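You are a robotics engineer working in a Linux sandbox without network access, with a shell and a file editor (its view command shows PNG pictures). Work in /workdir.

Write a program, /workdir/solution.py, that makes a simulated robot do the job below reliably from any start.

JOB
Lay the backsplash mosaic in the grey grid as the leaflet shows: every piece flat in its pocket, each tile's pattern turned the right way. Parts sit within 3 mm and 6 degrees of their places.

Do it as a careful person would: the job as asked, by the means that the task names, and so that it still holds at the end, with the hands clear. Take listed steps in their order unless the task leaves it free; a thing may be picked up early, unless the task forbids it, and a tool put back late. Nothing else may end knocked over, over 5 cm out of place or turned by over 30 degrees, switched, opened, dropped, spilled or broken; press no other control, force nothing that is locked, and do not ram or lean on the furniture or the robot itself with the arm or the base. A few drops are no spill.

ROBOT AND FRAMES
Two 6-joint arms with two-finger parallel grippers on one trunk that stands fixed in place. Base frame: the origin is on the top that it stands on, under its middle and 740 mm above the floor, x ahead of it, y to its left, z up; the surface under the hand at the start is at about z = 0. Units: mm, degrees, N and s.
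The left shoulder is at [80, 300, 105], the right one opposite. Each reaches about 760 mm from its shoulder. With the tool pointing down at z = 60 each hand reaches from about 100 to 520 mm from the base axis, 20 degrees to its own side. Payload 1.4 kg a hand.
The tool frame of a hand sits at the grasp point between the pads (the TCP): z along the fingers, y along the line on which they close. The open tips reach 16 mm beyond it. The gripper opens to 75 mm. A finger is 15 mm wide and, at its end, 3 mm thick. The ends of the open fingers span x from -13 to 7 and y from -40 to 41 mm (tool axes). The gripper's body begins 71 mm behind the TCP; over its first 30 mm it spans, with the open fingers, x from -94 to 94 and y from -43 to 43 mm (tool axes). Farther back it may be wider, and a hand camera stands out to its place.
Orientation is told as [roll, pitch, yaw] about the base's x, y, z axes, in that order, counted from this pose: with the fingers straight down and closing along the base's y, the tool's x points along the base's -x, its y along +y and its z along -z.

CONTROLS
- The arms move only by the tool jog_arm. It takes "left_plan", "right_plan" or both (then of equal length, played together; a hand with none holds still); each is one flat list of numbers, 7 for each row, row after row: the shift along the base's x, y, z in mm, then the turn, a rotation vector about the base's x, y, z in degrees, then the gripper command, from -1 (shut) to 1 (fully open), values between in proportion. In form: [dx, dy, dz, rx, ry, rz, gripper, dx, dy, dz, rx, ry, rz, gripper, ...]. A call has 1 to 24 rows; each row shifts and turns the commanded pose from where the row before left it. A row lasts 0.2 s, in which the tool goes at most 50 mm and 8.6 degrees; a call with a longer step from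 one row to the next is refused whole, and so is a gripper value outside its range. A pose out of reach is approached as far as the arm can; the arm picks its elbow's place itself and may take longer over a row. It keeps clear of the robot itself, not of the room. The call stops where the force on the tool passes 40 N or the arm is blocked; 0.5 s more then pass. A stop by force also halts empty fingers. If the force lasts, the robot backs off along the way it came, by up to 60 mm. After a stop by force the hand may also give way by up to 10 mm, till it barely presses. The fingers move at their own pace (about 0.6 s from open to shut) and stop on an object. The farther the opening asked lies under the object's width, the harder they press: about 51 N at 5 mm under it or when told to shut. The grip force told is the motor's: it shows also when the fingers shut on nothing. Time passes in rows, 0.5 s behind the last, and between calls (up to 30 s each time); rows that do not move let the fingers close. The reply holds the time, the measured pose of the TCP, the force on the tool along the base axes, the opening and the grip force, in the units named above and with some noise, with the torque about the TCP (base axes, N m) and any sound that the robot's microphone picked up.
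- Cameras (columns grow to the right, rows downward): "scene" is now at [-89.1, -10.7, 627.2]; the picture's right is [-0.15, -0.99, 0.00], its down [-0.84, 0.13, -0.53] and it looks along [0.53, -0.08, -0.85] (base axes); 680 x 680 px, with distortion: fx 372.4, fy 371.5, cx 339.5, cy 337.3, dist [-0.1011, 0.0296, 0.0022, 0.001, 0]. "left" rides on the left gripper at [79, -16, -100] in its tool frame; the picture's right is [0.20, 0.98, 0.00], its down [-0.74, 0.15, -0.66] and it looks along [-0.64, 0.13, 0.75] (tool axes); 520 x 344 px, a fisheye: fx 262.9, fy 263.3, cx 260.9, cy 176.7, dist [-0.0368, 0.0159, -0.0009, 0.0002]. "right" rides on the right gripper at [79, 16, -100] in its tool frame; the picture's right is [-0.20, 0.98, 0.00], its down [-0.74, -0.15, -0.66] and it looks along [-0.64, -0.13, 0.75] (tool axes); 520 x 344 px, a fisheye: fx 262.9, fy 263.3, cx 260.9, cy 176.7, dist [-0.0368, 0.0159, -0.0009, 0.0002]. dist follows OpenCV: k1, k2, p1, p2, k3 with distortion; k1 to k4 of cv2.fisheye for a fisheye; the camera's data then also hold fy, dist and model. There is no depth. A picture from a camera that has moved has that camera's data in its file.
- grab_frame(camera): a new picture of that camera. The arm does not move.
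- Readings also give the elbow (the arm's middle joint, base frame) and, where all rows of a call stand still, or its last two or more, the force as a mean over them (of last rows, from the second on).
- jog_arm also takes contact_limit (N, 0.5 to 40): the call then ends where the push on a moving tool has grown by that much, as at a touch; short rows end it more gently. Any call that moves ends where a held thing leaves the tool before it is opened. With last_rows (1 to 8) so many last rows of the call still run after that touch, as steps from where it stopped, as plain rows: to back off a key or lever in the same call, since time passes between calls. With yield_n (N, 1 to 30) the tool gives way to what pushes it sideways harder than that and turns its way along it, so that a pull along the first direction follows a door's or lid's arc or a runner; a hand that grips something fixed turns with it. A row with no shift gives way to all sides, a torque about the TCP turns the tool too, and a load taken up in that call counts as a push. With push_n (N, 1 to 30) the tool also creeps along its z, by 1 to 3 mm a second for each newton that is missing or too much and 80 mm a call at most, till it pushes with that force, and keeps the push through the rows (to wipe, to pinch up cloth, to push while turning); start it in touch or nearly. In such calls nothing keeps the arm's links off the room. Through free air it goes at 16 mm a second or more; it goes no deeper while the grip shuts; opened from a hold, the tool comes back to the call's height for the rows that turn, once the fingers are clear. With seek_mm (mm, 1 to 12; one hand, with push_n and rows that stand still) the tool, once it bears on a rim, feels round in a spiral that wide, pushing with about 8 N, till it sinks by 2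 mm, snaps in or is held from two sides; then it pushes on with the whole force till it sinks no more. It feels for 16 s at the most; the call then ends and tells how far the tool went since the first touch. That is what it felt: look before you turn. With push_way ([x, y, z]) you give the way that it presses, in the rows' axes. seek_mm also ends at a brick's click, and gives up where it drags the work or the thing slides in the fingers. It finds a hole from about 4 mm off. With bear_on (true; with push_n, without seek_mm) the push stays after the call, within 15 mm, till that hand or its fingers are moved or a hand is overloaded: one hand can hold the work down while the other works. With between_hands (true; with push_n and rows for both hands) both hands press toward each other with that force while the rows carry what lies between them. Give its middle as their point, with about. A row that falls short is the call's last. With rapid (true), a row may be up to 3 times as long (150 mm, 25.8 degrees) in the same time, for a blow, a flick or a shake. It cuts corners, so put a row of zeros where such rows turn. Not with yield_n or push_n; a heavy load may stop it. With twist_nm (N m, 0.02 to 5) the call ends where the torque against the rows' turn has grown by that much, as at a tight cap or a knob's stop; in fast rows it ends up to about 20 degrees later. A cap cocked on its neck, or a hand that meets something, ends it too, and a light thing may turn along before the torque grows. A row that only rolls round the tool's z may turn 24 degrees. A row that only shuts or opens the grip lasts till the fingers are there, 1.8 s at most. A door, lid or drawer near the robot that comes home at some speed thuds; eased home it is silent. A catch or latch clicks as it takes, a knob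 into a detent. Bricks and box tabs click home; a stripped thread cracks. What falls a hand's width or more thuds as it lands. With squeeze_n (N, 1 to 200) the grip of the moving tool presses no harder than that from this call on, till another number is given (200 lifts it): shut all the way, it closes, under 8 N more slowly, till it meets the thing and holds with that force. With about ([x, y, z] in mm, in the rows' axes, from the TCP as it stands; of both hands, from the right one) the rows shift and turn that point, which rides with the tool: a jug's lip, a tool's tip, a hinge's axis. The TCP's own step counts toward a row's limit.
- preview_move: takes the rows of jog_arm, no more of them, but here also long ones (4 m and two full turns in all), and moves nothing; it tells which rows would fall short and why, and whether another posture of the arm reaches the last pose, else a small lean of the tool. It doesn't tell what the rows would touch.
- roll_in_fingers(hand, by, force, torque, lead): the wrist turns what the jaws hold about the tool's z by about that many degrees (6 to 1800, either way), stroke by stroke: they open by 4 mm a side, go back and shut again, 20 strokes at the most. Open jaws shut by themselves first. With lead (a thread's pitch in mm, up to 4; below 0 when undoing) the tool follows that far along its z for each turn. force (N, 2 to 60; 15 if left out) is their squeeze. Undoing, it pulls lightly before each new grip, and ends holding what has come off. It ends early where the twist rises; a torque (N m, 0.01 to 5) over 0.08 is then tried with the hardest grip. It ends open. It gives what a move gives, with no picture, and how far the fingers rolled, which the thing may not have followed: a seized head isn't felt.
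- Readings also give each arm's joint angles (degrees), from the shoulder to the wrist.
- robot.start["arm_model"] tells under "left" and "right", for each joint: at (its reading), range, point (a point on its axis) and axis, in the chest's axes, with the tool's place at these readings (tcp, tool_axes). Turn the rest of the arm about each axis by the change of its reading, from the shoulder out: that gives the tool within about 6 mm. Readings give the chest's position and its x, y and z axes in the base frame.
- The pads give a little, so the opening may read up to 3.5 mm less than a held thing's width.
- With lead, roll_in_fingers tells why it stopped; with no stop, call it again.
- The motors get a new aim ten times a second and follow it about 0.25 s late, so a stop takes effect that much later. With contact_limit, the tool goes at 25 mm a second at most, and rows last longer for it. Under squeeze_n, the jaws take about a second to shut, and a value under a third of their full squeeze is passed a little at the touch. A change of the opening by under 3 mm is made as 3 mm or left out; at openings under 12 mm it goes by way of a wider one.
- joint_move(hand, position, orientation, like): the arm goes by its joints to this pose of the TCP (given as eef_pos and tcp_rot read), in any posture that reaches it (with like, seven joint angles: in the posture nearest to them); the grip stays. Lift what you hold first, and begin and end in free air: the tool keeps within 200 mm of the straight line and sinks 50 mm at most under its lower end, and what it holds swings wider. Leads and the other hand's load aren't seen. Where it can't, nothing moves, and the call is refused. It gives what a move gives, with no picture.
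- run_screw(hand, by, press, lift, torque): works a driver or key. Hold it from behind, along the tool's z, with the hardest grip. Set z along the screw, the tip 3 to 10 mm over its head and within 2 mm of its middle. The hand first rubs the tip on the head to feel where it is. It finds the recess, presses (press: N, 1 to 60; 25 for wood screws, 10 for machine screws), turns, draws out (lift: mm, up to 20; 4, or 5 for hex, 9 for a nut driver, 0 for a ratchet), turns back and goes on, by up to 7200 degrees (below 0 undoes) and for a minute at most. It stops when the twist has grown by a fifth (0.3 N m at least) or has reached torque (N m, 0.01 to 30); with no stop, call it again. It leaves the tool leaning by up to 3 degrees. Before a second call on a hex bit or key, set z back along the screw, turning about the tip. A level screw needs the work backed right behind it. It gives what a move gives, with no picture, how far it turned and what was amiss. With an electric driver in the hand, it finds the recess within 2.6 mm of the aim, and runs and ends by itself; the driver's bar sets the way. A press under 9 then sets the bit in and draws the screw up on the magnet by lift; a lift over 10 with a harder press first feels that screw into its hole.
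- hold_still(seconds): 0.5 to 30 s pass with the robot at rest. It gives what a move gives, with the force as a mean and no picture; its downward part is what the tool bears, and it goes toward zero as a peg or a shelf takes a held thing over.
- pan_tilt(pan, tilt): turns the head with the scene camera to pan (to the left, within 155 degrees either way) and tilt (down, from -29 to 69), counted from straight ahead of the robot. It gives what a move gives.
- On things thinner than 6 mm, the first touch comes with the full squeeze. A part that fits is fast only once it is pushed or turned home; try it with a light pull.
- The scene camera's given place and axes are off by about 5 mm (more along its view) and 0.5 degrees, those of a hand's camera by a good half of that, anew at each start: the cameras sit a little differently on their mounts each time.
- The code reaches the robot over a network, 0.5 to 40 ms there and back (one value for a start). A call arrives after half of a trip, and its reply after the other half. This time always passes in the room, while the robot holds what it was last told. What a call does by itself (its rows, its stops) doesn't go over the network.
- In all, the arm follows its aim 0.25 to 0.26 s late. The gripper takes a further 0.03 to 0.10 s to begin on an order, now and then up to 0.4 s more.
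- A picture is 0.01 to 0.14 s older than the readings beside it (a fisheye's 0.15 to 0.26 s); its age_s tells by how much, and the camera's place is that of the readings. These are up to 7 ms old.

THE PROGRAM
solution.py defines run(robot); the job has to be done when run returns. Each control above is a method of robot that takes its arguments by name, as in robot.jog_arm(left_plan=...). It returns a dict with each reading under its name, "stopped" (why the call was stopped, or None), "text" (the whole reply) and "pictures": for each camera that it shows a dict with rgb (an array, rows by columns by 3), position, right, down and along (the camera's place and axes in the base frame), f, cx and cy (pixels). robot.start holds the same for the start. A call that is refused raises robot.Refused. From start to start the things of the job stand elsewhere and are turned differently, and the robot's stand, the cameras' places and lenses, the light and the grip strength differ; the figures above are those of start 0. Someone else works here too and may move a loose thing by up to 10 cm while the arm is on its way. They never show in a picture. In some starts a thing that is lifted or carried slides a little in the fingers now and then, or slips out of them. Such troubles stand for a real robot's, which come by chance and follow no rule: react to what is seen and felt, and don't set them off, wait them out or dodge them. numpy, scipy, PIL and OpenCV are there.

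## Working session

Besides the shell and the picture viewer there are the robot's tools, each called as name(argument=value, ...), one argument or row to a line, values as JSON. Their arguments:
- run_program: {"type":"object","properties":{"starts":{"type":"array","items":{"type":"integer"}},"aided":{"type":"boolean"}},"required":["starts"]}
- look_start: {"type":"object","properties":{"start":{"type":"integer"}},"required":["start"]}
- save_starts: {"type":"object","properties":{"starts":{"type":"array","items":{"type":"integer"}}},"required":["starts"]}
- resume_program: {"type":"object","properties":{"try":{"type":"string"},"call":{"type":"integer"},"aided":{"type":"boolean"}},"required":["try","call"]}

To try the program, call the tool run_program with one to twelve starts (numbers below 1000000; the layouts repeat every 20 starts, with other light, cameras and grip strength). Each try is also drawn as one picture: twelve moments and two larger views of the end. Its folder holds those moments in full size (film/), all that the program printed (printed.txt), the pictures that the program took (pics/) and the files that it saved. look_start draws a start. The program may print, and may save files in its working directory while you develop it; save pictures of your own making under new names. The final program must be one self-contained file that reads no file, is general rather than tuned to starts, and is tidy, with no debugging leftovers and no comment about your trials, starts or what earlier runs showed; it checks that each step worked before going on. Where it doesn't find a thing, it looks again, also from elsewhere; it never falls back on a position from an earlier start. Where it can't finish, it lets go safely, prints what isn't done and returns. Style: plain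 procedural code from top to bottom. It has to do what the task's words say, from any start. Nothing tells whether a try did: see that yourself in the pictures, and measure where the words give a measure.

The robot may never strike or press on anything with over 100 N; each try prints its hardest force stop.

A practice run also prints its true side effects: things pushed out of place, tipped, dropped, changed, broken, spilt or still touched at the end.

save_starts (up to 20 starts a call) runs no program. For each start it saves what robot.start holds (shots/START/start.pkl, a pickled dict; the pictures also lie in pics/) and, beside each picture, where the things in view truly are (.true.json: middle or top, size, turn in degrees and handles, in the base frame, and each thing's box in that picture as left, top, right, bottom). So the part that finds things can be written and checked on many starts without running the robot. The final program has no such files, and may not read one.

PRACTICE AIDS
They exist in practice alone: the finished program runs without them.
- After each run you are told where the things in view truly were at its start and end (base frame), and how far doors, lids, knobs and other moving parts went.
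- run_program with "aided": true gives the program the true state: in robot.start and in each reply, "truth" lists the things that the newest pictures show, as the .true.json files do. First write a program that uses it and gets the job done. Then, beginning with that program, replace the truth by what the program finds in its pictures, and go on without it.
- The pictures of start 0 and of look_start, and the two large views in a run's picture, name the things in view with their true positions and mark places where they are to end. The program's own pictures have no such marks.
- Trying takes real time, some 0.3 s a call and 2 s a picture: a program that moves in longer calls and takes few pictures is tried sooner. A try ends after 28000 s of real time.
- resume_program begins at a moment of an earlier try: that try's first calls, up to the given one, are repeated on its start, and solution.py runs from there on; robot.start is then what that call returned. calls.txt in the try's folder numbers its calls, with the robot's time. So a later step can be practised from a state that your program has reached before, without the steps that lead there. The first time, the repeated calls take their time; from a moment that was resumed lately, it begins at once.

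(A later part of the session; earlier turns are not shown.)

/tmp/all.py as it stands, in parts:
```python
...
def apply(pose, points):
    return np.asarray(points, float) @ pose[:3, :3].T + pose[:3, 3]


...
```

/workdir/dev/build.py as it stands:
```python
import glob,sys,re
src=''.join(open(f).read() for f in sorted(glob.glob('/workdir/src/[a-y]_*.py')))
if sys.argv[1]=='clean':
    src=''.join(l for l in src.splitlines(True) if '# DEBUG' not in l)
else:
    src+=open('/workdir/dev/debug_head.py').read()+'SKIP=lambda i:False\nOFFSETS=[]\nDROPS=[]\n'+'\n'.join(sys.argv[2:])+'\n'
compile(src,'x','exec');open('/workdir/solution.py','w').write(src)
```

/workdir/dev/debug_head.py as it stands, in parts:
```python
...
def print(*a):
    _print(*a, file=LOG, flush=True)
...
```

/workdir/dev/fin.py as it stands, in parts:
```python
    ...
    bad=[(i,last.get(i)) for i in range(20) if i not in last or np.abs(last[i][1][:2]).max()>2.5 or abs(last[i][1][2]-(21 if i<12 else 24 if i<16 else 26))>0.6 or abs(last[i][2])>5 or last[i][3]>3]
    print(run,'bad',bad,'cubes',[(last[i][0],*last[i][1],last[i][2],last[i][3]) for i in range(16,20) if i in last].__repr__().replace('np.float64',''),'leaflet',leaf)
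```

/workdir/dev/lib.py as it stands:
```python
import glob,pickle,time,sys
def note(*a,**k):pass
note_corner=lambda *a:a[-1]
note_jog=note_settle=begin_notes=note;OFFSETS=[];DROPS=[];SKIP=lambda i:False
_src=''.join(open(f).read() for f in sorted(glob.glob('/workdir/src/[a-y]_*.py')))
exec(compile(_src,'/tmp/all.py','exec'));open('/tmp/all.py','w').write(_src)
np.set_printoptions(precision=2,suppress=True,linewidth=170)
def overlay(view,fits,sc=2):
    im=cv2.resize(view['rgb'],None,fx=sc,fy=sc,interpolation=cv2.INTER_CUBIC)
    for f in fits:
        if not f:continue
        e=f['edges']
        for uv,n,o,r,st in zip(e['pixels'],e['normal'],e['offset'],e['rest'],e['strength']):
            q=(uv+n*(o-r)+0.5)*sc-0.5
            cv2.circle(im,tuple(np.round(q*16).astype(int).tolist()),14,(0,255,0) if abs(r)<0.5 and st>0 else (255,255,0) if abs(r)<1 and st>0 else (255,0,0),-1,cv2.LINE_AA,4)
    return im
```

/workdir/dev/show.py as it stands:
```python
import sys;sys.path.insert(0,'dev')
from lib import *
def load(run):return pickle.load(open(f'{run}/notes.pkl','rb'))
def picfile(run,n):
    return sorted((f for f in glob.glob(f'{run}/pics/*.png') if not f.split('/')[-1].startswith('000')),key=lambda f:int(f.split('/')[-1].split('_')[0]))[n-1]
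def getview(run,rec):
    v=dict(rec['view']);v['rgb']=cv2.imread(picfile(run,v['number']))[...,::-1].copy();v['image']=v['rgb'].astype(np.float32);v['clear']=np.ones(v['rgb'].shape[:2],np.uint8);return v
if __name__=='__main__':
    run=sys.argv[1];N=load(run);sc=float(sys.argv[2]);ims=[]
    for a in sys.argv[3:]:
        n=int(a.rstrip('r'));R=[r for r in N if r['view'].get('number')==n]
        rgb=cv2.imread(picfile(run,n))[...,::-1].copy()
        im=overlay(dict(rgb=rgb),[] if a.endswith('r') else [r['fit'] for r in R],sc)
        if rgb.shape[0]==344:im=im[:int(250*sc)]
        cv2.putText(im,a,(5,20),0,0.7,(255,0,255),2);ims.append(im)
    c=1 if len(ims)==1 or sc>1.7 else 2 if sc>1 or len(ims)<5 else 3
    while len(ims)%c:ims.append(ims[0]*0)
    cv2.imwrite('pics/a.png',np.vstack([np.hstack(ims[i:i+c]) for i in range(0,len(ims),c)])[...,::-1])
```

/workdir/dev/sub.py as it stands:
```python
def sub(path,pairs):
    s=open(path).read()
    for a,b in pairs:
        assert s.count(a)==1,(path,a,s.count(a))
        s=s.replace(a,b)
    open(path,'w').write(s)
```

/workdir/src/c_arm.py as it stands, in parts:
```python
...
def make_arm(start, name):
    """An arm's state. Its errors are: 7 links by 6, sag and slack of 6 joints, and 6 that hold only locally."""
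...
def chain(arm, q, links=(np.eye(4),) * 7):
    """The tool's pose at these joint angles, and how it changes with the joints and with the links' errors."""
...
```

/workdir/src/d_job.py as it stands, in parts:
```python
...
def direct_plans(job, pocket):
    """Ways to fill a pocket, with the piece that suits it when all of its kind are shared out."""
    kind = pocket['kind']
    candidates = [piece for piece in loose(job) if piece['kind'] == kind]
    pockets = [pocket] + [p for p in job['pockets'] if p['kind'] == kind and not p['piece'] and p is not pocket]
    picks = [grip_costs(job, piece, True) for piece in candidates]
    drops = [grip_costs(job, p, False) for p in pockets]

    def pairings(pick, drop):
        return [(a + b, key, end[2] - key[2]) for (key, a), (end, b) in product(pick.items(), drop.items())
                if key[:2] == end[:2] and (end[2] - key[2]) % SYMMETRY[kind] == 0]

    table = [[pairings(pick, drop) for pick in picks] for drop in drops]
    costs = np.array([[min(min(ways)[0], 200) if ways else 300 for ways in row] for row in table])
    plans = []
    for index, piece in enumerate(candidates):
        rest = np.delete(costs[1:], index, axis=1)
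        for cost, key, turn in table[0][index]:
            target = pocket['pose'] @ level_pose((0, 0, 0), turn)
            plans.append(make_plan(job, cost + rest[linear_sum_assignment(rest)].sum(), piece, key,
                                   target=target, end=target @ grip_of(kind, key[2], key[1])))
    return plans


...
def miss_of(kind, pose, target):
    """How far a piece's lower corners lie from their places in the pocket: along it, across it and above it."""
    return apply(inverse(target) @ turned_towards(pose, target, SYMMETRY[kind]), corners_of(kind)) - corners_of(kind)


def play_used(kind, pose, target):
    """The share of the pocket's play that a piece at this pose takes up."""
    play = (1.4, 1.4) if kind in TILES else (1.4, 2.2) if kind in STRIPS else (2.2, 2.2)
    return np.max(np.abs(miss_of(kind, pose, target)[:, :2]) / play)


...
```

```bash
cd /workdir && cat > /tmp/seat.py <<'EOF'
import re,glob,numpy as np
R=[]
for f in sorted(glob.glob('runs/01[2-9]*/log.txt')+glob.glob('runs/02*/log.txt')):
    for l in open(f):
        m=re.match(r'\s*SEAT (blue|yellow|green|red) ([\d.]+) \[(.*?)\] \[(.*?)\]',l)
        if m:
            z=np.array(m[4].split(),float);R.append((float(m[2]),np.abs(z).max(),z.max()-z.min(),z.mean(),f[5:16],m[3],m[4]))
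print(len(R))
for r in sorted(R,key=lambda r:r[1]):
    if r[1]>1.3 and r[0]<4: print([round(x,2) for x in r[:4]],r[4:])
EOF
python3 /tmp/seat.py | sed 's/np.float64//g'
```

```text
205
[0.87, (1.47), (0.54), (1.2)] ('020_start2/', '1.2  0.16', '0.93 0.99 1.41 1.47')
[0.7, (1.5), (1.3), (0.85)] ('014_start31', '0.84 0.94', '0.2  0.74 0.96 1.5 ')
[1.1, (1.71), (2.07), (0.68)] ('020_start3/', '0.96 1.22', '-0.36  1.49 -0.14  1.71')
[0.58, (1.88), (1.22), (1.27)] ('020_start2/', '0.64 0.47', '0.66 1.1  1.44 1.88')
[0.33, (1.89), (1.09), (1.34)] ('020_start2/', '0.39 0.26', '0.8  1.09 1.6  1.89')
[0.89, (1.96), (1.28), (1.32)] ('020_start2/', '1.18 0.25', '0.68 1.11 1.53 1.96')
[0.73, (2.01), (1.27), (1.38)] ('020_start2/', '0.95 0.82', '0.74 1.21 1.54 2.01')
[0.65, (2.12), (1.16), (1.54)] ('020_start3/', '0.82 0.76', '0.96 1.42 1.66 2.12')
```

```bash
cd /workdir && cat > /tmp/e2.py <<'EOF'
import sys;sys.path.insert(0,'dev')
from sub import sub
sub('src/d_job.py',[
('''    kind = pocket['kind']
    miss = miss_of(kind, piece['pose'], pocket['pose']); print('   SEAT', piece['kind'], round(play_used(kind, piece['pose'], pocket['pose']), 2), miss[:, :2].mean(0), miss[:, 2])  # DEBUG
    return (piece['kind'] == kind and play_used(kind, piece['pose'], pocket['pose']) < 1.6
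            and np.abs(miss_of(kind, piece['pose'], pocket['pose'])[:, 2]).max() < 2.6)
''','''    poses = pocket['kind'], piece['pose'], pocket['pose']
    heights = miss_of(*poses)[:, 2]
    print('   SEAT', piece['kind'], round(play_used(*poses), 2), miss_of(*poses)[:, :2].mean(0), heights)  # DEBUG
    return piece['kind'] == pocket['kind'] and play_used(*poses) < 1.6 and max(np.ptp(heights), *np.abs(heights)) < 2.5
'''),
])
EOF
python3 /tmp/e2.py && cat dev/t7b.py && ls dev && python3 dev/build.py debug && python3 -c "import solution"
```

```text
import sys;sys.path.insert(0,'dev')
from t6 import *
for s in map(int,sys.argv[1:]):
    job=setup(s);out=[];G=job['things'][0]['pose']
    for i,p in enumerate(job['pockets']):
        if not loose(job,p['kind']):out.append('none');continue
        pl=sorted(direct_plans(job,p),key=lambda x:x["cost"])
        if not pl:out.append('NOPLAN '+p['kind']+str([apply(inverse(G),x['pose'][:3,3])[:2].round() for x in loose(job,p['kind'])]));continue
        pl=pl[0];pc=pl['piece'];t=pc['pose']@pl['grip'];k=pc['kind']
        w=[max(intrusion(job,raised(T,h),g) for h,g in((0,30),(14,wide(job,k,T)),(45,wide(job,k,T)))) for T in(t,pl['end'])]
        if i>11 or max(w)>-5:out.append('%s%d:%.0f(%.0f,%.0f)'%(pl['tag'][0][0],pl['tag'][1],pl['tag'][3],max(w[0],-20),max(w[1],-20)))
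        pc['pose']=pl['target'];pc['pocket']=p;p['piece']=pc
    print(s,' '.join(out).replace('-20','.'),flush=True)
an1.py
an10.py
an11.py
an12.py
an13.py
an14.py
an15.py
an16.py
an17.py
an18.py
an19.py
an2.py
an3.py
an4.py
an5.py
an6.py
an7.py
an8.py
an9.py
ba.pkl
ba.py
brief.sh
build.py
cases.py
crop.py
cube.py
cube2.py
cube3.py
data2.py
data3.py
data4.py
debug_head.py
fin.py
fing.py
kin.py
kin0.py
lib.py
poses0.pkl
r1.py
r2.py
r3.py
r4.py
r5.py
r6.py
r7.py
r8.py
r9.py
rounds.py
s1.py
s2.py
s3.py
s4.py
s5.py
s6.py
sheet.py
show.py
sub.py
t1.py
t10.py
t2.py
t3.py
t4.py
t5.py
t6.py
t7.py
t7b.py
t8.py
t9.py
v1.py
v2.py
v3.py
vis.py
vis0.py
w1.py
x1.py
x10.py
x11.py
x12.py
x2.py
x3.py
x4.py
x5.py
x6.py
x7.py
x8.py
x9.py
y1.py
y10.py
y11.py
y12.py
y13.py
y14.py
y2.py
y3.py
y4.py
y5.py
y6.py
y7.py
y8.py
y9.py
z1.py
z2.py
z3.py
z4.py
z5.py
z6.py
z7.py
z8.py
```

```bash
cd /workdir && cat dev/t6.py; grep -h "survey" runs/01[2-9]*/log.txt runs/020*/log.txt | awk '{print $2,$3}' | sort -k2 -n | head -20 | tr '\n' ';'; grep -n "collect\|survey" dev/*.py | head
```

```text
import sys;sys.path.insert(0,'dev')
import lib
from lib import *
import builtins
def setup(s,quiet=True):
    st=pickle.load(open(f'shots/{s}/start.pkl','rb'))
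    job=dict(arms=[make_arm(st,n) for n in('left','right')],things=[],doubts=[],spots=[])
    def hv(job):
        view=view_of(st['pictures']['scene'])
        if job['things']:
            fit = align_things([view], job['things'], landmarks(job), view['pose'][:3, 3],spread(6, 6, 6, 0.6, 0.6, 0.6), (8, 5, 3, 2));view['pose'] = inverse(fit['motion']) @ view['pose']
        yield view
    lib.head_views=hv
    if quiet:lib.print=lambda *a:0
    assert find_grid(job);grid=job['things'][0]['pose']
    job['pockets']=[dict(kind=kind,name=f'{kind} piece at ({x}, {y})',piece=None,pose=grid@level_pose((x,y,SIZE[kind][2]),yaw)) for step in STEPS for kind,x,y,yaw in step]
    collect(job,next(hv(job)))
    for a in job['arms']:a['ready']=True
    return job
if __name__=='__main__':
  for s in map(int,sys.argv[1:]):
    t=time.time();job=setup(s);t1=time.time();out=[];G=job['things'][0]['pose']
    for p in job['pockets']:
        if not loose(job,p['kind']):out.append('none');continue
        pl=direct_plans(job,p)
        if not pl:out.append('NOPLAN '+p['kind']+str([apply(inverse(G),x['pose'][:3,3])[:2].round() for x in loose(job,p['kind'])]));continue
        pl=pl[0];out.append('%s%d:%.0f'%(pl['tag'][0][0],pl['tag'][1],pl['tag'][3]));pc=pl['piece'];pc['pose']=pl['target'];pc['pocket']=p;p['piece']=pc
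    print(s,round(t1-t),round(time.time()-t1),' '.join(out))
long 0.57;short 0.6;short 0.65;corner 0.68;corner 0.68;long 0.68;long 0.68;corner 0.69;corner 0.69;long 0.69;long 0.69;long 0.69;long 0.69;long 0.71;long 0.71;long 0.71;long 0.71;long 0.72;long 0.72;long 0.72;dev/data2.py:29:        survey(job, ['corner'])
dev/t6.py:17:    collect(job,next(hv(job)))
dev/x11.py:3:import re,collections
dev/x11.py:6:print(collections.Counter(re.sub(r'[-\d.]+','',t)[:110] for q,t in P).most_common(6))
dev/y1.py:3:from collections import Counter
```

```bash
cd /workdir && sed -i 's/collect(job,next(hv(job)))/collect(job,spot_pieces(job,next(hv(job))),0.55)/' dev/t6.py && OMP_NUM_THREADS=1 timeout 500 python3 dev/t7b.py 4 && python3 dev/build.py debug && df -h /workdir | tail -1
```

```text
4 l0:3(.,.) none l-30:31(.,.) none r-7:36(-10,.) r0:26(.,.) l-7:19(-8,.) r7:10(-10,.)
/dev/vda        252G  3.6G   78G   5% /
```

run_program(
  starts=[44,45,46,47,48,51,52,54],
  aided=true,
)

```text
start 44: the program ran to its end; ended at 1856 s after 938 calls; force stops 0; side effects: none; picture: runs/021_start44/film.png
truly, at the start (base frame, mm): blue tile middle [180.0, 25.0, 24.0], turned -93.0 degrees; yellow tile middle [180.0, -435.0, 24.0], turned -178.0 degrees; yellow tile middle [265.0, 105.0, 24.0], turned -89.0 degrees; blue tile middle [180.0, -355.0, 24.0], turned -92.0 degrees; green tile middle [350.0, -355.0, 24.0], turned -87.0 degrees; red tile middle [265.0, -435.0, 24.0], turned 93.0 degrees; red tile middle [350.0, 105.0, 24.0], turned -2.0 degrees; green tile middle [265.0, -355.0, 24.0], turned 89.0 degrees; blue tile middle [180.0, 105.0, 24.0], turned -177.0 degrees; yellow tile middle [265.0, 25.0, 24.0], turned -1.0 degrees; yellow tile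 middle [350.0, -435.0, 24.0], turned 179.0 degrees; blue tile middle [350.0, 25.0, 24.0], turned 88.0 degrees; long border strip middle [285.0, 230.0, 27.0], turned 0.0 degrees; short border strip middle [285.0, 180.0, 27.0], turned 0.0 degrees; long border strip middle [285.0, -560.0, 27.0], turned 0.0 degrees; short border strip middle [285.0, -510.0, 27.0], turned 0.0 degrees
truly, at the end (base frame, mm): purple t-shirt middle [237.0, -758.0, 44.0], its own corners (two of the hem, then the upper outer ends) [[245.0, -852.0, 3.0], [219.0, -748.0, 2.0], [367.0, -838.0, 12.0], [178.0, -827.0, 1.0]], the middle of its top edge [269.0, -648.0, 5.0], 12% lying open
real 2308 cpu 316 empty []

start 45: the program ran to its end; ended at 1699 s after 861 calls; force stops 0; side effects: none; picture: runs/021_start45/film.png
truly, at the start (base frame, mm): blue tile middle [230.0, 75.0, 24.0], turned -93.0 degrees; yellow tile middle [230.0, -385.0, 24.0], turned -178.0 degrees; yellow tile middle [315.0, 155.0, 24.0], turned -89.0 degrees; blue tile middle [230.0, -305.0, 24.0], turned -92.0 degrees; green tile middle [400.0, -305.0, 24.0], turned -87.0 degrees; red tile middle [315.0, -385.0, 24.0], turned 93.0 degrees; red tile middle [400.0, 155.0, 24.0], turned -2.0 degrees; green tile middle [315.0, -305.0, 24.0], turned 89.0 degrees; blue tile middle [230.0, 155.0, 24.0], turned -177.0 degrees; yellow tile middle [315.0, 75.0, 24.0], turned -1.0 degrees; yellow tile middle [400.0, -385.0, 24.0], turned 179.0 degrees; blue tile middle [400.0, 75.0, 24.0], turned 88.0 degrees; long border strip middle [335.0, 280.0, 27.0], turned 0.0 degrees; short border strip middle [335.0, 230.0, 27.0], turned 0.0 degrees; long border strip middle [335.0, -510.0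, 27.0], turned 0.0 degrees; short border strip middle [335.0, -460.0, 27.0], turned 0.0 degrees
truly, at the end (base frame, mm): purple t-shirt middle [287.0, -707.0, 42.0], its own corners (two of the hem, then the upper outer ends) [[295.0, -802.0, 3.0], [269.0, -698.0, 2.0], [418.0, -786.0, 12.0], [228.0, -777.0, 1.0]], the middle of its top edge [319.0, -598.0, 5.0], 12% lying open
real 2136 cpu 170 empty []

start 46: the program ran to its end; ended at 1915 s after 940 calls; force stops 0; side effects: none; picture: runs/021_start46/film.png
truly, at the start (base frame, mm): blue tile middle [180.0, 75.0, 24.0], turned -93.0 degrees; yellow tile middle [180.0, -385.0, 24.0], turned -178.0 degrees; yellow tile middle [265.0, 155.0, 24.0], turned -89.0 degrees; blue tile middle [180.0, -305.0, 24.0], turned -92.0 degrees; green tile middle [350.0, -305.0, 24.0], turned -87.0 degrees; red tile middle [265.0, -385.0, 24.0], turned 93.0 degrees; red tile middle [350.0, 155.0, 24.0], turned -2.0 degrees; green tile middle [265.0, -305.0, 24.0], turned 89.0 degrees; blue tile middle [180.0, 155.0, 24.0], turned -177.0 degrees; yellow tile middle [265.0, 75.0, 24.0], turned -1.0 degrees; yellow tile middle [350.0, -385.0, 24.0], turned 179.0 degrees; blue tile middle [350.0, 75.0, 24.0], turned 88.0 degrees; long border strip middle [285.0, 280.0, 27.0], turned 0.0 degrees; short border strip middle [285.0, 230.0, 27.0], turned 0.0 degrees; long border strip middle [285.0, -510.0, 27.0], turned 0.0 degrees; short border strip middle [285.0, -460.0, 27.0], turned 0.0 degrees
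truly, at the end (base frame, mm): purple t-shirt middle [238.0, -708.0, 43.0], its own corners (two of the hem, then the upper outer ends) [[245.0, -802.0, 3.0], [219.0, -698.0, 2.0], [367.0, -788.0, 12.0], [178.0, -777.0, 1.0]], the middle of its top edge [269.0, -598.0, 5.0], 12% lying open
real 2403 cpu 271 empty []

start 47: the program ran to its end; ended at 1803 s after 908 calls; force stops 0; side effects: none; picture: runs/021_start47/film.png
truly, at the start (base frame, mm): blue tile middle [180.0, 75.0, 24.0], turned -93.0 degrees; yellow tile middle [265.0, 155.0, 24.0], turned -89.0 degrees; blue tile middle [180.0, -305.0, 24.0], turned -92.0 degrees; green tile middle [350.0, -305.0, 24.0], turned -87.0 degrees; red tile middle [265.0, -385.0, 24.0], turned 93.0 degrees; red tile middle [350.0, 155.0, 24.0], turned -2.0 degrees; green tile middle [265.0, -305.0, 24.0], turned 89.0 degrees; blue tile middle [180.0, 155.0, 24.0], turned -177.0 degrees; yellow tile middle [265.0, 75.0, 24.0], turned -1.0 degrees; yellow tile middle [350.0, -385.0, 24.0], turned 179.0 degrees; blue tile middle [350.0, 75.0, 24.0], turned 88.0 degrees; long border strip middle [285.0, 280.0, 27.0], turned 0.0 degrees; short border strip middle [285.0, 230.0, 27.0], turned 0.0 degrees; long border strip middle [285.0, -510.0, 27.0], turned 0.0 degrees; short border strip middle [285.0, -460.0, 27.0], turned 0.0 degrees; corner tile middle [431.0, 27.0, 22.0], turned 136.0 degrees
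truly, at the end (base frame, mm): purple t-shirt middle [238.0, -708.0, 43.0], its own corners (two of the hem, then the upper outer ends) [[245.0, -802.0, 3.0], [219.0, -698.0, 2.0], [367.0, -788.0, 12.0], [178.0, -777.0, 1.0]], the middle of its top edge [269.0, -598.0, 5.0], 12% lying open
real 2215 cpu 210 empty []

start 48: the program ran to its end; ended at 1813 s after 895 calls; force stops 0; side effects: none; picture: runs/021_start48/film.png
truly, at the start (base frame, mm): blue tile middle [230.0, 75.0, 24.0], turned -93.0 degrees; yellow tile middle [230.0, -385.0, 24.0], turned -178.0 degrees; yellow tile middle [315.0, 155.0, 24.0], turned -89.0 degrees; blue tile middle [230.0, -305.0, 24.0], turned -92.0 degrees; green tile middle [400.0, -305.0, 24.0], turned -87.0 degrees; red tile middle [315.0, -385.0, 24.0], turned 93.0 degrees; red tile middle [400.0, 155.0, 24.0], turned -2.0 degrees; green tile middle [315.0, -305.0, 24.0], turned 89.0 degrees; blue tile middle [230.0, 155.0, 24.0], turned -177.0 degrees; yellow tile middle [315.0, 75.0, 24.0], turned -1.0 degrees; yellow tile middle [400.0, -385.0, 24.0], turned 179.0 degrees; blue tile middle [400.0, 75.0, 24.0], turned 88.0 degrees; long border strip middle [335.0, 280.0, 27.0], turned 0.0 degrees; short border strip middle [335.0, 230.0, 27.0], turned 0.0 degrees; long border strip middle [335.0, -510.0, 27.0], turned 0.0 degrees; short border strip middle [335.0, -460.0, 27.0], turned 0.0 degrees
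truly, at the end (base frame, mm): purple t-shirt middle [288.0, -708.0, 43.0], its own corners (two of the hem, then the upper outer ends) [[295.0, -802.0, 3.0], [269.0, -698.0, 2.0], [418.0, -788.0, 12.0], [228.0, -777.0, 1.0]], the middle of its top edge [319.0, -598.0, 5.0], 12% lying open
real 2279 cpu 239 empty []

start 51: the program ran to its end; ended at 2035 s after 945 calls; force stops 0; side effects: none; picture: runs/021_start51/film.png
truly, at the start (base frame, mm): blue tile middle [180.0, 25.0, 24.0], turned -93.0 degrees; yellow tile middle [180.0, -435.0, 24.0], turned -178.0 degrees; yellow tile middle [265.0, 105.0, 24.0], turned -89.0 degrees; blue tile middle [180.0, -355.0, 24.0], turned -92.0 degrees; green tile middle [350.0, -355.0, 24.0], turned -87.0 degrees; red tile middle [265.0, -435.0, 24.0], turned 93.0 degrees; red tile middle [350.0, 105.0, 24.0], turned -2.0 degrees; green tile middle [265.0, -355.0, 24.0], turned 89.0 degrees; blue tile middle [180.0, 105.0, 24.0], turned -177.0 degrees; yellow tile middle [265.0, 25.0, 24.0], turned -1.0 degrees; yellow tile middle [350.0, -435.0, 24.0], turned 179.0 degrees; blue tile middle [350.0, 25.0, 24.0], turned 88.0 degrees; long border strip middle [285.0, 230.0, 27.0], turned 0.0 degrees; short border strip middle [285.0, 180.0, 27.0], turned 0.0 degrees; long border strip middle [285.0, -560.0, 27.0], turned 0.0 degrees; short border strip middle [285.0, -510.0, 27.0], turned 0.0 degrees
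truly, at the end (base frame, mm): purple t-shirt middle [237.0, -758.0, 44.0], its own corners (two of the hem, then the upper outer ends) [[245.0, -852.0, 3.0], [219.0, -748.0, 2.0], [366.0, -839.0, 12.0], [178.0, -827.0, 1.0]], the middle of its top edge [269.0, -648.0, 5.0], 12% lying open
real 2481 cpu 387 empty []

start 52: the program ran to its end; ended at 1798 s after 905 calls; force stops 0; side effects: none; picture: runs/021_start52/film.png
truly, at the start (base frame, mm): blue tile middle [230.0, 75.0, 24.0], turned -93.0 degrees; yellow tile middle [230.0, -385.0, 24.0], turned -178.0 degrees; yellow tile middle [315.0, 155.0, 24.0], turned -89.0 degrees; blue tile middle [230.0, -305.0, 24.0], turned -92.0 degrees; green tile middle [400.0, -305.0, 24.0], turned -87.0 degrees; red tile middle [315.0, -385.0, 24.0], turned 93.0 degrees; red tile middle [400.0, 155.0, 24.0], turned -2.0 degrees; green tile middle [315.0, -305.0, 24.0], turned 89.0 degrees; blue tile middle [230.0, 155.0, 24.0], turned -177.0 degrees; yellow tile middle [315.0, 75.0, 24.0], turned -1.0 degrees; yellow tile middle [400.0, -385.0, 24.0], turned 179.0 degrees; blue tile middle [400.0, 75.0, 24.0], turned 88.0 degrees; long border strip middle [335.0, 280.0, 27.0], turned 0.0 degrees; short border strip middle [335.0, 230.0, 27.0], turned 0.0 degrees; long border strip middle [335.0, -510.0, 27.0], turned 0.0 degrees; short border strip middle [335.0, -460.0, 27.0], turned 0.0 degrees
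truly, at the end (base frame, mm): purple t-shirt middle [300.0, -701.0, 40.0], its own corners (two of the hem, then the upper outer ends) [[295.0, -802.0, 3.0], [268.0, -696.0, 2.0], [417.0, -787.0, 12.0], [228.0, -777.0, 1.0]], the middle of its top edge [324.0, -596.0, 4.0], 12% lying open
real 2175 cpu 168 empty []

start 54: the program ran to its end; ended at 1904 s after 948 calls; force stops 0; side effects: none; picture: runs/021_start54/film.png
truly, at the start (base frame, mm): blue tile middle [180.0, 75.0, 24.0], turned -93.0 degrees; yellow tile middle [180.0, -385.0, 24.0], turned -178.0 degrees; yellow tile middle [265.0, 155.0, 24.0], turned -89.0 degrees; blue tile middle [180.0, -305.0, 24.0], turned -92.0 degrees; green tile middle [350.0, -305.0, 24.0], turned -87.0 degrees; red tile middle [265.0, -385.0, 24.0], turned 93.0 degrees; red tile middle [350.0, 155.0, 24.0], turned -2.0 degrees; green tile middle [265.0, -305.0, 24.0], turned 89.0 degrees; blue tile middle [180.0, 155.0, 24.0], turned -177.0 degrees; yellow tile middle [265.0, 75.0, 24.0], turned -1.0 degrees; yellow tile middle [350.0, -385.0, 24.0], turned 179.0 degrees; blue tile middle [350.0, 75.0, 24.0], turned 88.0 degrees; long border strip middle [285.0, 280.0, 27.0], turned 0.0 degrees; short border strip middle [285.0, 230.0, 27.0], turned 0.0 degrees; long border strip middle [285.0, -510.0, 27.0], turned 0.0 degrees; short border strip middle [285.0, -460.0, 27.0], turned 0.0 degrees
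truly, at the end (base frame, mm): purple t-shirt middle [237.0, -707.0, 42.0], its own corners (two of the hem, then the upper outer ends) [[245.0, -802.0, 3.0], [219.0, -698.0, 2.0], [368.0, -787.0, 12.0], [178.0, -777.0, 1.0]], the middle of its top edge [269.0, -598.0, 5.0], 12% lying open
real 2444 cpu 262 empty []
```

```bash
cd /workdir && OMP_NUM_THREADS=1 python3 dev/fin.py runs/021_start* | cut -c1-520; for r in runs/021_start*; do echo == $r; grep -c "piece at" $r/log.txt; grep "STOP\|PUT BACK\|FALLEN\|NO PLAN\|empty\|rubbed\|REFUSED\|SOUND\|relay" $r/log.txt | cut -c1-140 | head -12; done
```

```text
runs/021_start44 bad [] cubes [(258, (0.0), (0.0), (26.0), 0.0, 0), (260, (1.0), (0.0), (26.0), 1.0, 0), (257, (1.0), (-1.0), (26.0), 0.0, 0), (260, (0.0), (-1.0), (26.0), -1.0, 0)] leaflet [(188, [556.0, -174.0, 133.0])]
runs/021_start45 bad [] cubes [(234, (0.0), (0.0), (26.0), 1.0, 0), (235, (1.0), (0.0), (26.0), 0.0, 0), (236, (0.0), (0.0), (26.0), 0.0, 0), (233, (0.0), (0.0), (26.0), 0.0, 0)] leaflet [(168, [608.0, -125.0, 133.0])]
runs/021_start46 bad [] cubes [(250, (1.0), (0.0), (26.0), 0.0, 0), (252, (0.0), (-1.0), (26.0), 0.0, 0), (254, (1.0), (-1.0), (26.0), 0.0, 0), (252, (0.0), (0.0), (26.0), 0.0, 0)] leaflet [(181, [555.0, -140.0, 133.0])]
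runs/021_start47 bad [(18, None)] cubes [(243, (1.0), (0.0), (26.0), 0.0, 0), (245, (1.0), (0.0), (26.0), 0.0, 0), (245, (0.0), (-1.0), (26.0), -1.0, 0)] leaflet [(170, [556.0, -158.0, 133.0])]
runs/021_start48 bad [] cubes [(243, (0.0), (0.0), (26.0), 1.0, 0), (240, (1.0), (-1.0), (26.0), 0.0, 0), (241, (0.0), (0.0), (26.0), 0.0, 0), (238, (1.0), (-1.0), (26.0), 0.0, 0)] leaflet [(160, [605.0, -140.0, 133.0])]
runs/021_start51 bad [(18, None)] cubes [(261, (0.0), (0.0), (26.0), 0.0, 0), (264, (0.0), (-1.0), (26.0), 1.0, 0), (264, (0.0), (0.0), (26.0), 0.0, 0)] leaflet [(194, [558.0, -175.0, 133.0])]
runs/021_start52 bad [(18, None)] cubes [(233, (1.0), (0.0), (26.0), 0.0, 0), (234, (0.0), (0.0), (26.0), 1.0, 0), (234, (1.0), (1.0), (26.0), 0.0, 0)] leaflet [(170, [605.0, -140.0, 133.0])]
runs/021_start54 bad [] cubes [(255, (0.0), (1.0), (26.0), 1.0, 0), (256, (1.0), (1.0), (26.0), 0.0, 0), (254, (0.0), (0.0), (26.0), -1.0, 0), (256, (1.0), (1.0), (26.0), 0.0, 0)] leaflet [(180, [560.0, -155.0, 133.0])]
== runs/021_start44
44
   STOP None ["right hand out of reach, approached as far as the arm can: row 11 (row 11: the arm would meet the robot's body; short by 6.0 
== runs/021_start45
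41
   STOP None ["right hand out of reach, approached as far as the arm can: row 14 (row 14: the arm would meet the robot's body; short by 5.0 
== runs/021_start46
41
   STOP stopped in row 9 (right hand): the held thing left the tool; the commanded pose is now the [] [ 45.9   10.81 -14.5    3.9   -0.24 -1
   FALLEN [ 372.09 -390.05   61.17] 0.0
   STOP stopped in row 20 (right hand): the arm was blocked (arm near the robot's body); the comma [] [-0.61 -4.95  2.26  0.41 -1.32 10.23] 
   STOP None ["right hand out of reach, approached as far as the arm can: row 2 (row 2: the arm would meet the robot's body; short by 3.0 mm
   STOP None [] [ 2.25 -0.45  0.01 -0.34  0.04  5.06] [ 194.64 -238.52   70.07] 74.9 [0.8, -0.3, -0.1]
   STOP None [] [ 2.81  1.08 -0.55  0.71  1.45  5.33] [ 198.8  -240.46   70.86] 74.9 [0.3, 0.3, -0.4]
== runs/021_start47
40
== runs/021_start48
40
== runs/021_start51
45
   STOP None ["right hand out of reach, approached as far as the arm can: row 10 (row 10: the arm would meet the robot's body; short by 5.0 
   STOP None ["right hand out of reach, approached as far as the arm can: row 3 (row 3: the arm would meet the robot's body; short by 0.0 mm
   STOP None ["right hand out of reach, approached as far as the arm can: row 1 (row 1: the arm would meet the robot's body; short by 2.0 mm
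   STOP None ["right hand out of reach, approached as far as the arm can: row 11 (row 11: the arm would meet the robot's body; short by 3.0 
   STOP None ["right hand out of reach, approached as far as the arm can: row 7 (row 7: the arm would meet the robot's body; short by 0.0 mm
   STOP None ["right hand out of reach, approached as far as the arm can: row 1 (row 1: the arm would meet the robot's body; short by 2.0 mm
== runs/021_start52
40
== runs/021_start54
40
```

View /workdir/runs/021_start52/film.png

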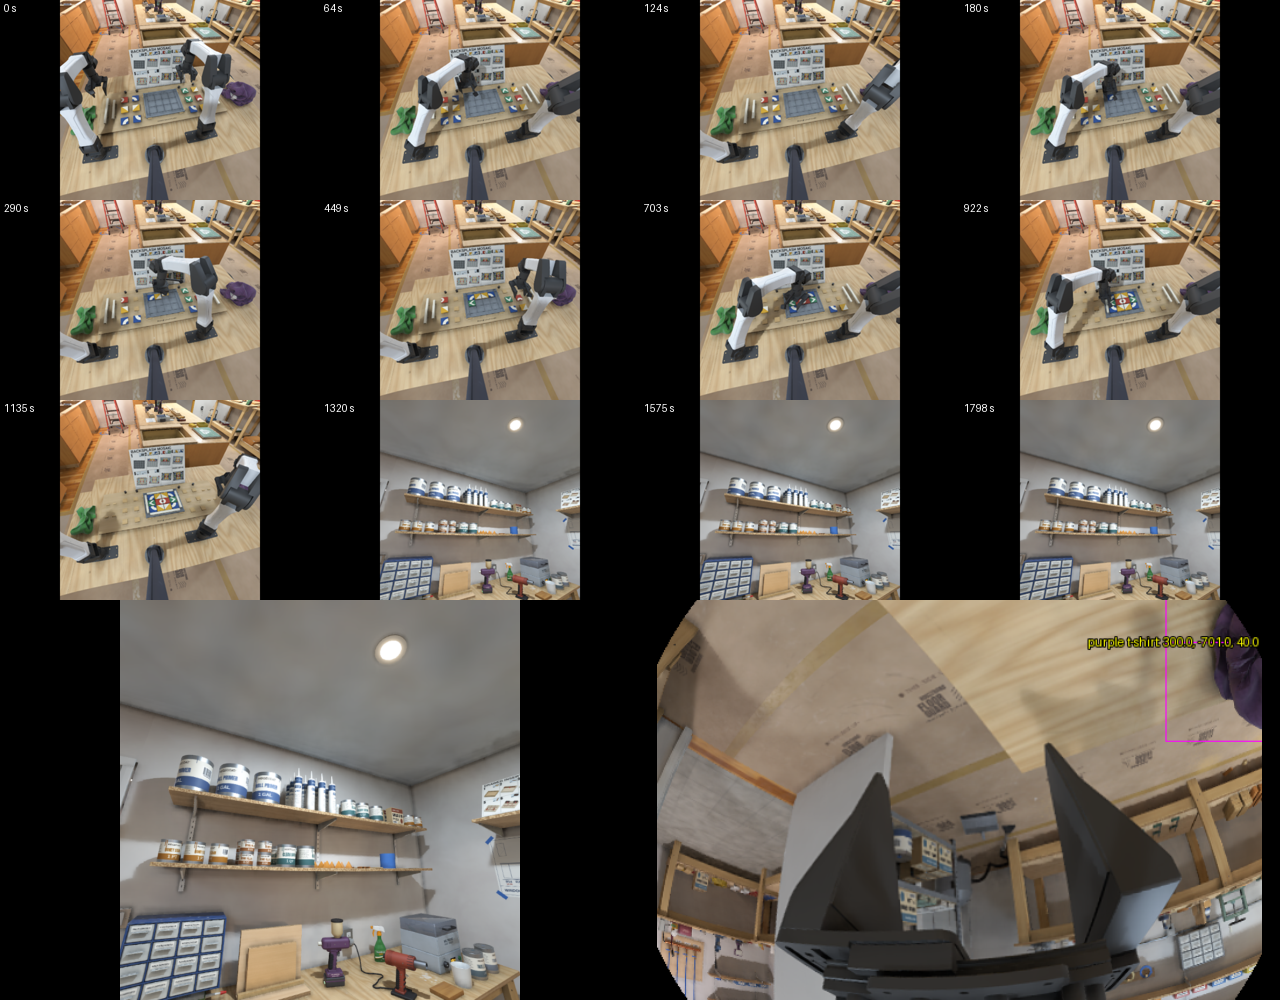

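```bash
cd /workdir && for r in 44 45 46 51; do echo == $r; grep -v "settle\|survey" runs/021_start$r/log.txt | grep -B4 -A3 "STOP" | sed 's/np.float64//g; s/  */ /g; s/right hand out of reach, approached as far as the arm can//' | cut -c1-260 | head -60; done
```

```text
== 44
 servo [0.73 0.64] [0.77 1.15] [5.71 5.7 6.49 6.49] 5
 #171 grid (0.88, 934) [-0.27 -0.28 0.26 0.02 -0.02 -0. ]
 hand False 0.93 [-0.41 0.2 -0.07 0.08 -0.51 0.02] gap 15.2
 servo [-0.21 0.28] [0.24 0.66] [3.91 3.87 3.82 3.77] 5
 STOP None [": row 11 (row 11: the arm would meet the robot's body; short by 6.0 mm and 3.0 degrees)"] [ 21.47 -12.27 8.57 -0.67 4.58 -7.25] [ 189.98 -184.86 74.64] 74.9 [1.3, 1.4, 0.5]
 #172 grid (0.91, 1014) [-0.29 0.04 -0.24 -0.01 -0.08 -0.09]
 #173 grid (0.93, 1032) [ 0.16 -0.08 -0.03 -0.01 -0.12 0.07]
 examine long 0.94 [-0.38 -1.31 0.68 0.61 1.23 0.32] [ 190.24 -163.71 31.68] 1.4 [172, 173] [True, True]
== 45
 SEAT corner 0.47 [ 0.8 -0.15] [-0.19 -0.19 -0.19 -0.2 ]
verify corner piece at (-88, 114) 0.81
 SEAT corner 0.35 [0.63 0.64] [0.38 0.98 0.55 1.15]
verify corner piece at (-88, -114) 0.7
 STOP None [": row 14 (row 14: the arm would meet the robot's body; short by 5.0 mm and 1.0 degrees)"] [-6.96 -9.12 4.94 4.84 -3.75 -1.25] [ 228.17 -226.45 69.75] 74.9 [-0.1, -0.6, 0.4]
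 #233 grid (0.93, 724) [-0.24 -0.47 0.17 -0.12 0.02 0.14]
 #234 grid (0.96, 1018) [ 0.18 -0.16 0.3 0.02 -0.07 0.23]
 #235 grid (0.92, 940) [-0.14 -0.35 0.57 -0.02 0.02 0.18]
== 46
 faults [(0.0)] [0.28]
 #147 grid (0.82, 4) [ 0.03 -0.04 -0.02 -0.01 0. -0.01]
 #147 grid None None
 close 0.94 [ 0.22 0.55 0.13 0.01 -0.39 -0.21] [ 287.7 -518.03 34.18] 0.5
 STOP stopped in row 9 (right hand): the held thing left the tool; the commanded pose is now the [] [ 45.9 10.81 -14.5 3.9 -0.24 -10.34] [ 337.39 -413.03 69.03] 0.0 [1.3, -0.2, -0.3]
 FALLEN [ 372.09 -390.05 61.17] 0.0
 #148 grid (0.92, 57) [ 0.47 -0.46 -0.04 -0.03 -0.02 -0.03]
 #148 grid (0.91, 56) [ 0.92 -0.43 -0.1 -0.02 -0.05 0.12]
--
 hand 0.41 0.37 [-1.15 -0.16 -0.08 -0.33 0.69 -0.04] gap 15.0
 #227 grid (0.98, 1223) [-0.22 -0.24 0.01 -0.02 0.02 -0.13]
 #228 grid (0.96, 1104) [-0.53 -0.39 -0.27 -0.01 0.05 0.03]
 servo [ 0.02 -0.08] [0.03 0.08] [6.5 6.49 6.45 6.44] 5.6
 STOP stopped in row 20 (right hand): the arm was blocked (arm near the robot's body); the comma [] [-0.61 -4.95 2.26 0.41 -1.32 10.23] [ 198.58 -236.79 68.7 ] 74.9 [-0.6, 0.4, -1.1]
 #229 grid (0.98, 927) [ 0.29 -0.65 -0.06 -0.08 -0.02 -0.09]
 #230 grid (0.96, 1120) [-0.19 -0.1 0.49 0.01 -0.05 -0.06]
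 #231 grid (0.95, 723) [-0.45 -0.56 0.17 0.03 0.02 -0.11]
--
 SEAT corner 0.25 [-0.49 0.11] [-0.19 -0.19 -0.2 -0.2 ]
verify corner piece at (-88, 114) 0.78
 SEAT corner 0.48 [ 0.89 -0.96] [-0.23 -0.05 -0.05 0.14]
verify corner piece at (-88, -114) 0.65
 STOP None [": row 2 (row 2: the arm would meet the robot's body; short by 3.0 mm and 3.0 degrees)"] [ 14.29 -22.27 7.33 10.34 2.22 -23.65] [ 186.97 -223.37 68.93] 74.6 [0.8, 2.3, 2.5]
 STOP None [] [ 2.25 -0.45 0.01 -0.34 0.04 5.06] [ 194.64 -238.52 70.07] 74.9 [0.8, -0.3, -0.1]
 STOP None [] [ 2.81 1.08 -0.55 0.71 1.45 5.33] [ 198.8 -240.46 70.86] 74.9 [0.3, 0.3, -0.4]
 #253 grid (0.97, 1142) [-0.42 0.18 -0.11 -0.13 -0.02 0.22]
 #254 grid (0.95, 870) [-0.67 -0.63 0.61 -0.14 0.01 0.22]
 examine corner 1.14 [ 0.39 -0.23 -0.19 -0.01 0.04 2.91] [ 199.63 -236.16 34.81] 0.0 [253, 254] [True, True]
== 51
 hand False 0.72 [ 0.13 0.13 0.23 -0. 0.33 -0.02] gap 15.2
 #175 grid (0.91, 928) [-0.16 -0.06 -0.02 0.08 -0.16 0.05]
 hand False 0.8 [0.09 0.08 0.36 0.01 0.5 0.02] gap 15.2
 servo [-0.28 0.29] [0.3 0.51] [5.04 5.04 4.72 4.72] 5
 STOP None [": row 10 (row 10: the arm would meet the robot's body; short by 5.0 mm and 3.0 degrees)"] [ 23.55 -10.73 8.15 -1.17 4.83 -5.9 ] [ 204.84 -183.34 75.89] 74.7 [0.3, 1.3, 1.5]
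 #176 grid (0.9, 1032) [-0.08 0.11 -0.02 0. -0.1 -0.12]
 #177 grid (0.95, 1033) [ 0.39 0.19 -0.17 0.03 -0.18 0.04]
 examine long 0.97 [-0.4 -0.92 0.61 0.66 1.39 0.1 ] [ 203.47 -158.48 31.61] 1.5 [176, 177] [True, True]
--
 servo [0.02 0.17] [0.04 0.18] [6.1 6.09 6.1 6.09] 5
 #241 grid (0.92, 493) [ 0.63 -1.36 -0.02 -0.14 -0.02 -0.25]
 #242 grid (0.92, 866) [ 0.48 -1. 0.05 0.02 -0.05 -0.02]
 #243 grid (0.92, 1058) [-0.23 -0.45 0.45 0.11 -0.03 0.07]
 STOP None [": row 3 (row 3: the arm would meet the robot's body; short by 0.0 mm and 4.0 degrees)"] [ 10.4 -2.43 1.31 1.07 -0.14 -33.3 ] [ 204.06 -271.74 69.03] 75.0 [0.2, -0.7, 0.6]
 STOP None [": row 1 (row 1: the arm would meet the robot's body; short by 2.0 mm and 3.0 degrees)"] [ 18.84 -9.89 5.25 4.57 -0.21 -74.67] [ 204.15 -272.05 68.97] 75.0 [1.1, -0.1, 0.3]
 examine corner 1.3 [-0.39 0.45 0.2 -0.04 -0.03 -0.29] [ 203.92 -271.11 35.2 ] 0.0 [241, 242, 243] [True, True, True]
 SEAT corner 0.22 [-0.38 0.44] [0.2 0.19 0.21 0.2 ]
 #246 grid (0.92, 1306) [ 1.42 0.01 0.36 0.02 -0.11 0.07]
--
 SEAT corner 0.5 [-0.22 -0.77] [-0.18 -0.2 -0.19 -0.2 ]
verify corner piece at (-88, 114) 0.7
 SEAT corner 0.29 [0.51 0.41] [-0.05 0.49 0.67 1.22]
verify corner piece at (-88, -114) 0.63
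 STOP None [": row 11 (row 11: the arm would meet the robot's body; short by 3.0 mm and 1.0 degrees)"] [-0.31 -4.23 1.8 3.25 0.31 5.05] [ 217.99 -270.88 70.22] 75.0 [0.7, -0.4, -0.2]
 #264 grid (0.94, 752) [ 0.58 -0.49 -0.24 -0.21 -0.06 0.18]
 #265 grid (0.94, 1032) [ 0.1 -1.22 0.31 0.04 0.01 0.01]
 STOP None [": row 7 (row 7: the arm would meet the robot's body; short by 0.0 mm and 4.0 degrees)"] [ 5.11 0.37 -0.78 0.26 -0.73 -22.11] [ 197.92 -268.93 67.6 ] 75.0 [-0.6, -0.5, -0.7]
 STOP None [": row 1 (row 1: the arm would meet the robot's body; short by 2.0 mm and 3.0 degrees)"] [ 15.7 -5.22 2.45 2.67 -0.8 -61.52] [ 197.87 -268.86 67.6 ] 75.0 [-0.4, -1.8, -0.2]
 examine corner 1.12 [ 0.46 -0.02 -0.17 0.02 0.03 1.36] [ 204.39 -271.13 34.83] 0.0 [264, 265] [True, True]
 TRUTH corner tile [197.0, -279.0, 26.0] -90.0 0 [16.0, 35.0]
 SEAT corner 0.27 [0.07 0.43] [-0.17 -0.16 -0.18 -0.17]
```

```bash
cd /workdir && cat dev/show.py | head -30; cat dev/lib.py; cat > dev/u1.py <<'EOF'
import sys;sys.path.insert(0,'dev')
from show import *
st=pickle.load(open('shots/0/start.pkl','rb'));A={n:make_arm(st,n) for n in('left','right')}
def meas(arm,q):
    tool=chain(arm,q)[0]
    parts = apply(tool, ((79, -16 * arm['side'], -100), (0, 42, -45), (0, -42, -45),(-90,40,-60),(-90,-40,-60))) - np.r_[arm['points'][0, :2], 105]
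    return np.linalg.norm(np.maximum(parts, (-np.inf, -np.inf, 0)), axis=1).round(),q.round(),tool[:3,3].round(),round(np.degrees(np.arctan2(-tool[0,1],tool[1,1])))
for run in sys.argv[1:]:
    J=pickle.load(open(f'{run}/jogs.pkl','rb'))
    for j in J:
        if np.abs(j['aims'][-1]-j['q']).max()>4.5 and not j['held']:
            a=A[j['arm']];print(run[-11:],j['arm'],*meas(a,j['q']),'| min on path',np.min([meas(a,q)[0] for q in j['aims']],0),'end',meas(a,j['aims'][-1])[0])
EOF
OMP_NUM_THREADS=1 python3 dev/u1.py runs/020* runs/021* | sed 's/\. / /g; s/  */ /g'
```

```text
import sys;sys.path.insert(0,'dev')
from lib import *
def load(run):return pickle.load(open(f'{run}/notes.pkl','rb'))
def picfile(run,n):
    return sorted((f for f in glob.glob(f'{run}/pics/*.png') if not f.split('/')[-1].startswith('000')),key=lambda f:int(f.split('/')[-1].split('_')[0]))[n-1]
def getview(run,rec):
    v=dict(rec['view']);v['rgb']=cv2.imread(picfile(run,v['number']))[...,::-1].copy();v['image']=v['rgb'].astype(np.float32);v['clear']=np.ones(v['rgb'].shape[:2],np.uint8);return v
if __name__=='__main__':
    run=sys.argv[1];N=load(run);sc=float(sys.argv[2]);ims=[]
    for a in sys.argv[3:]:
        n=int(a.rstrip('r'));R=[r for r in N if r['view'].get('number')==n]
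        rgb=cv2.imread(picfile(run,n))[...,::-1].copy()
        im=overlay(dict(rgb=rgb),[] if a.endswith('r') else [r['fit'] for r in R],sc)
        if rgb.shape[0]==344:im=im[:int(250*sc)]
        cv2.putText(im,a,(5,20),0,0.7,(255,0,255),2);ims.append(im)
    c=1 if len(ims)==1 or sc>1.7 else 2 if sc>1 or len(ims)<5 else 3
    while len(ims)%c:ims.append(ims[0]*0)
    cv2.imwrite('pics/a.png',np.vstack([np.hstack(ims[i:i+c]) for i in range(0,len(ims),c)])[...,::-1])
import glob,pickle,time,sys
def note(*a,**k):pass
note_corner=lambda *a:a[-1]
note_jog=note_settle=begin_notes=note;OFFSETS=[];DROPS=[];SKIP=lambda i:False
_src=''.join(open(f).read() for f in sorted(glob.glob('/workdir/src/[a-y]_*.py')))
exec(compile(_src,'/tmp/all.py','exec'));open('/tmp/all.py','w').write(_src)
np.set_printoptions(precision=2,suppress=True,linewidth=170)
def overlay(view,fits,sc=2):
    im=cv2.resize(view['rgb'],None,fx=sc,fy=sc,interpolation=cv2.INTER_CUBIC)
    for f in fits:
        if not f:continue
        e=f['edges']
        for uv,n,o,r,st in zip(e['pixels'],e['normal'],e['offset'],e['rest'],e['strength']):
            q=(uv+n*(o-r)+0.5)*sc-0.5
            cv2.circle(im,tuple(np.round(q*16).astype(int).tolist()),14,(0,255,0) if abs(r)<0.5 and st>0 else (255,255,0) if abs(r)<1 and st>0 else (255,0,0),-1,cv2.LINE_AA,4)
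    return im
/020_start3 left [414 502 434 554 496.] [ 85 57 36 86 104 -48.] [ 169 -157 72.] -133 | min on path [383 480 419 476 398.] end [464 498 419 476 398.]
021_start44 right [216 139 203 92 171.] [ 78 -31 146 63 115 -97.] [ 199 -184 77.] 174 | min on path [200 131 181 63 137.] end [200 131 181 63 137.]
021_start45 right [243 207 152 163 89.] [-11 -31 148 59 66 110.] [ 234 -227 66.] -119 | min on path [219 180 132 132 59.] end [219 180 132 132 59.]
021_start46 right [208 186 109 179 102.] [ -1 -32 143 67 79 86.] [ 193 -227 67.] -87 | min on path [132 182 109 161 82.] end [214 182 113 161 82.]
021_start46 right [200 121 195 100 179.] [ 69 -32 143 67 105 -90.] [ 188 -199 76.] 159 | min on path [191 107 146 23 99.] end [191 107 146 23 99.]
021_start46 right [177 187 106 220 161.] [ -7 -10 136 70 71 45.] [ 186 -232 65.] -54 | min on path [139 168 109 220 157.] end [186 192 109 220 157.]
021_start46 right [193 193 109 214 147.] [ 12 -27 137 67 92 74.] [ 197 -233 70.] -62 | min on path [178 187 105 212 143.] end [201 196 113 212 143.]
021_start51 right [210 133 200 92 172.] [ 79 -32 146 64 114 -94.] [ 192 -184 77.] 173 | min on path [196 126 180 65 142.] end [196 126 180 65 142.]
021_start51 right [ 89 146 143 233 232.] [ 8 -20 133 66 89 1.] [ 196 -277 70.] 8 | min on path [ 85 114 140 201 229.] end [101 114 168 201 234.]
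021_start51 right [ 88 145 143 233 232.] [ 8 -20 133 66 89 0.] [ 196 -277 70.] 8 | min on path [ 85 96 144 133 199.] end [159 96 179 133 199.]
021_start51 right [224 188 118 171 92.] [ -9 -33 140 71 89 104.] [ 210 -277 73.] -113 | min on path [215 172 107 150 73.] end [215 172 107 150 73.]
021_start51 right [ 86 143 136 229 225.] [ 9 -21 134 66 89 4.] [ 191 -274 68.] 6 | min on path [ 85 127 123 218 214.] end [ 88 127 159 218 237.]
021_start51 right [ 86 143 136 229 225.] [ 9 -21 134 66 89 4.] [ 191 -274 68.] 6 | min on path [ 81 99 137 162 217.] end [137 99 178 162 217.]
```

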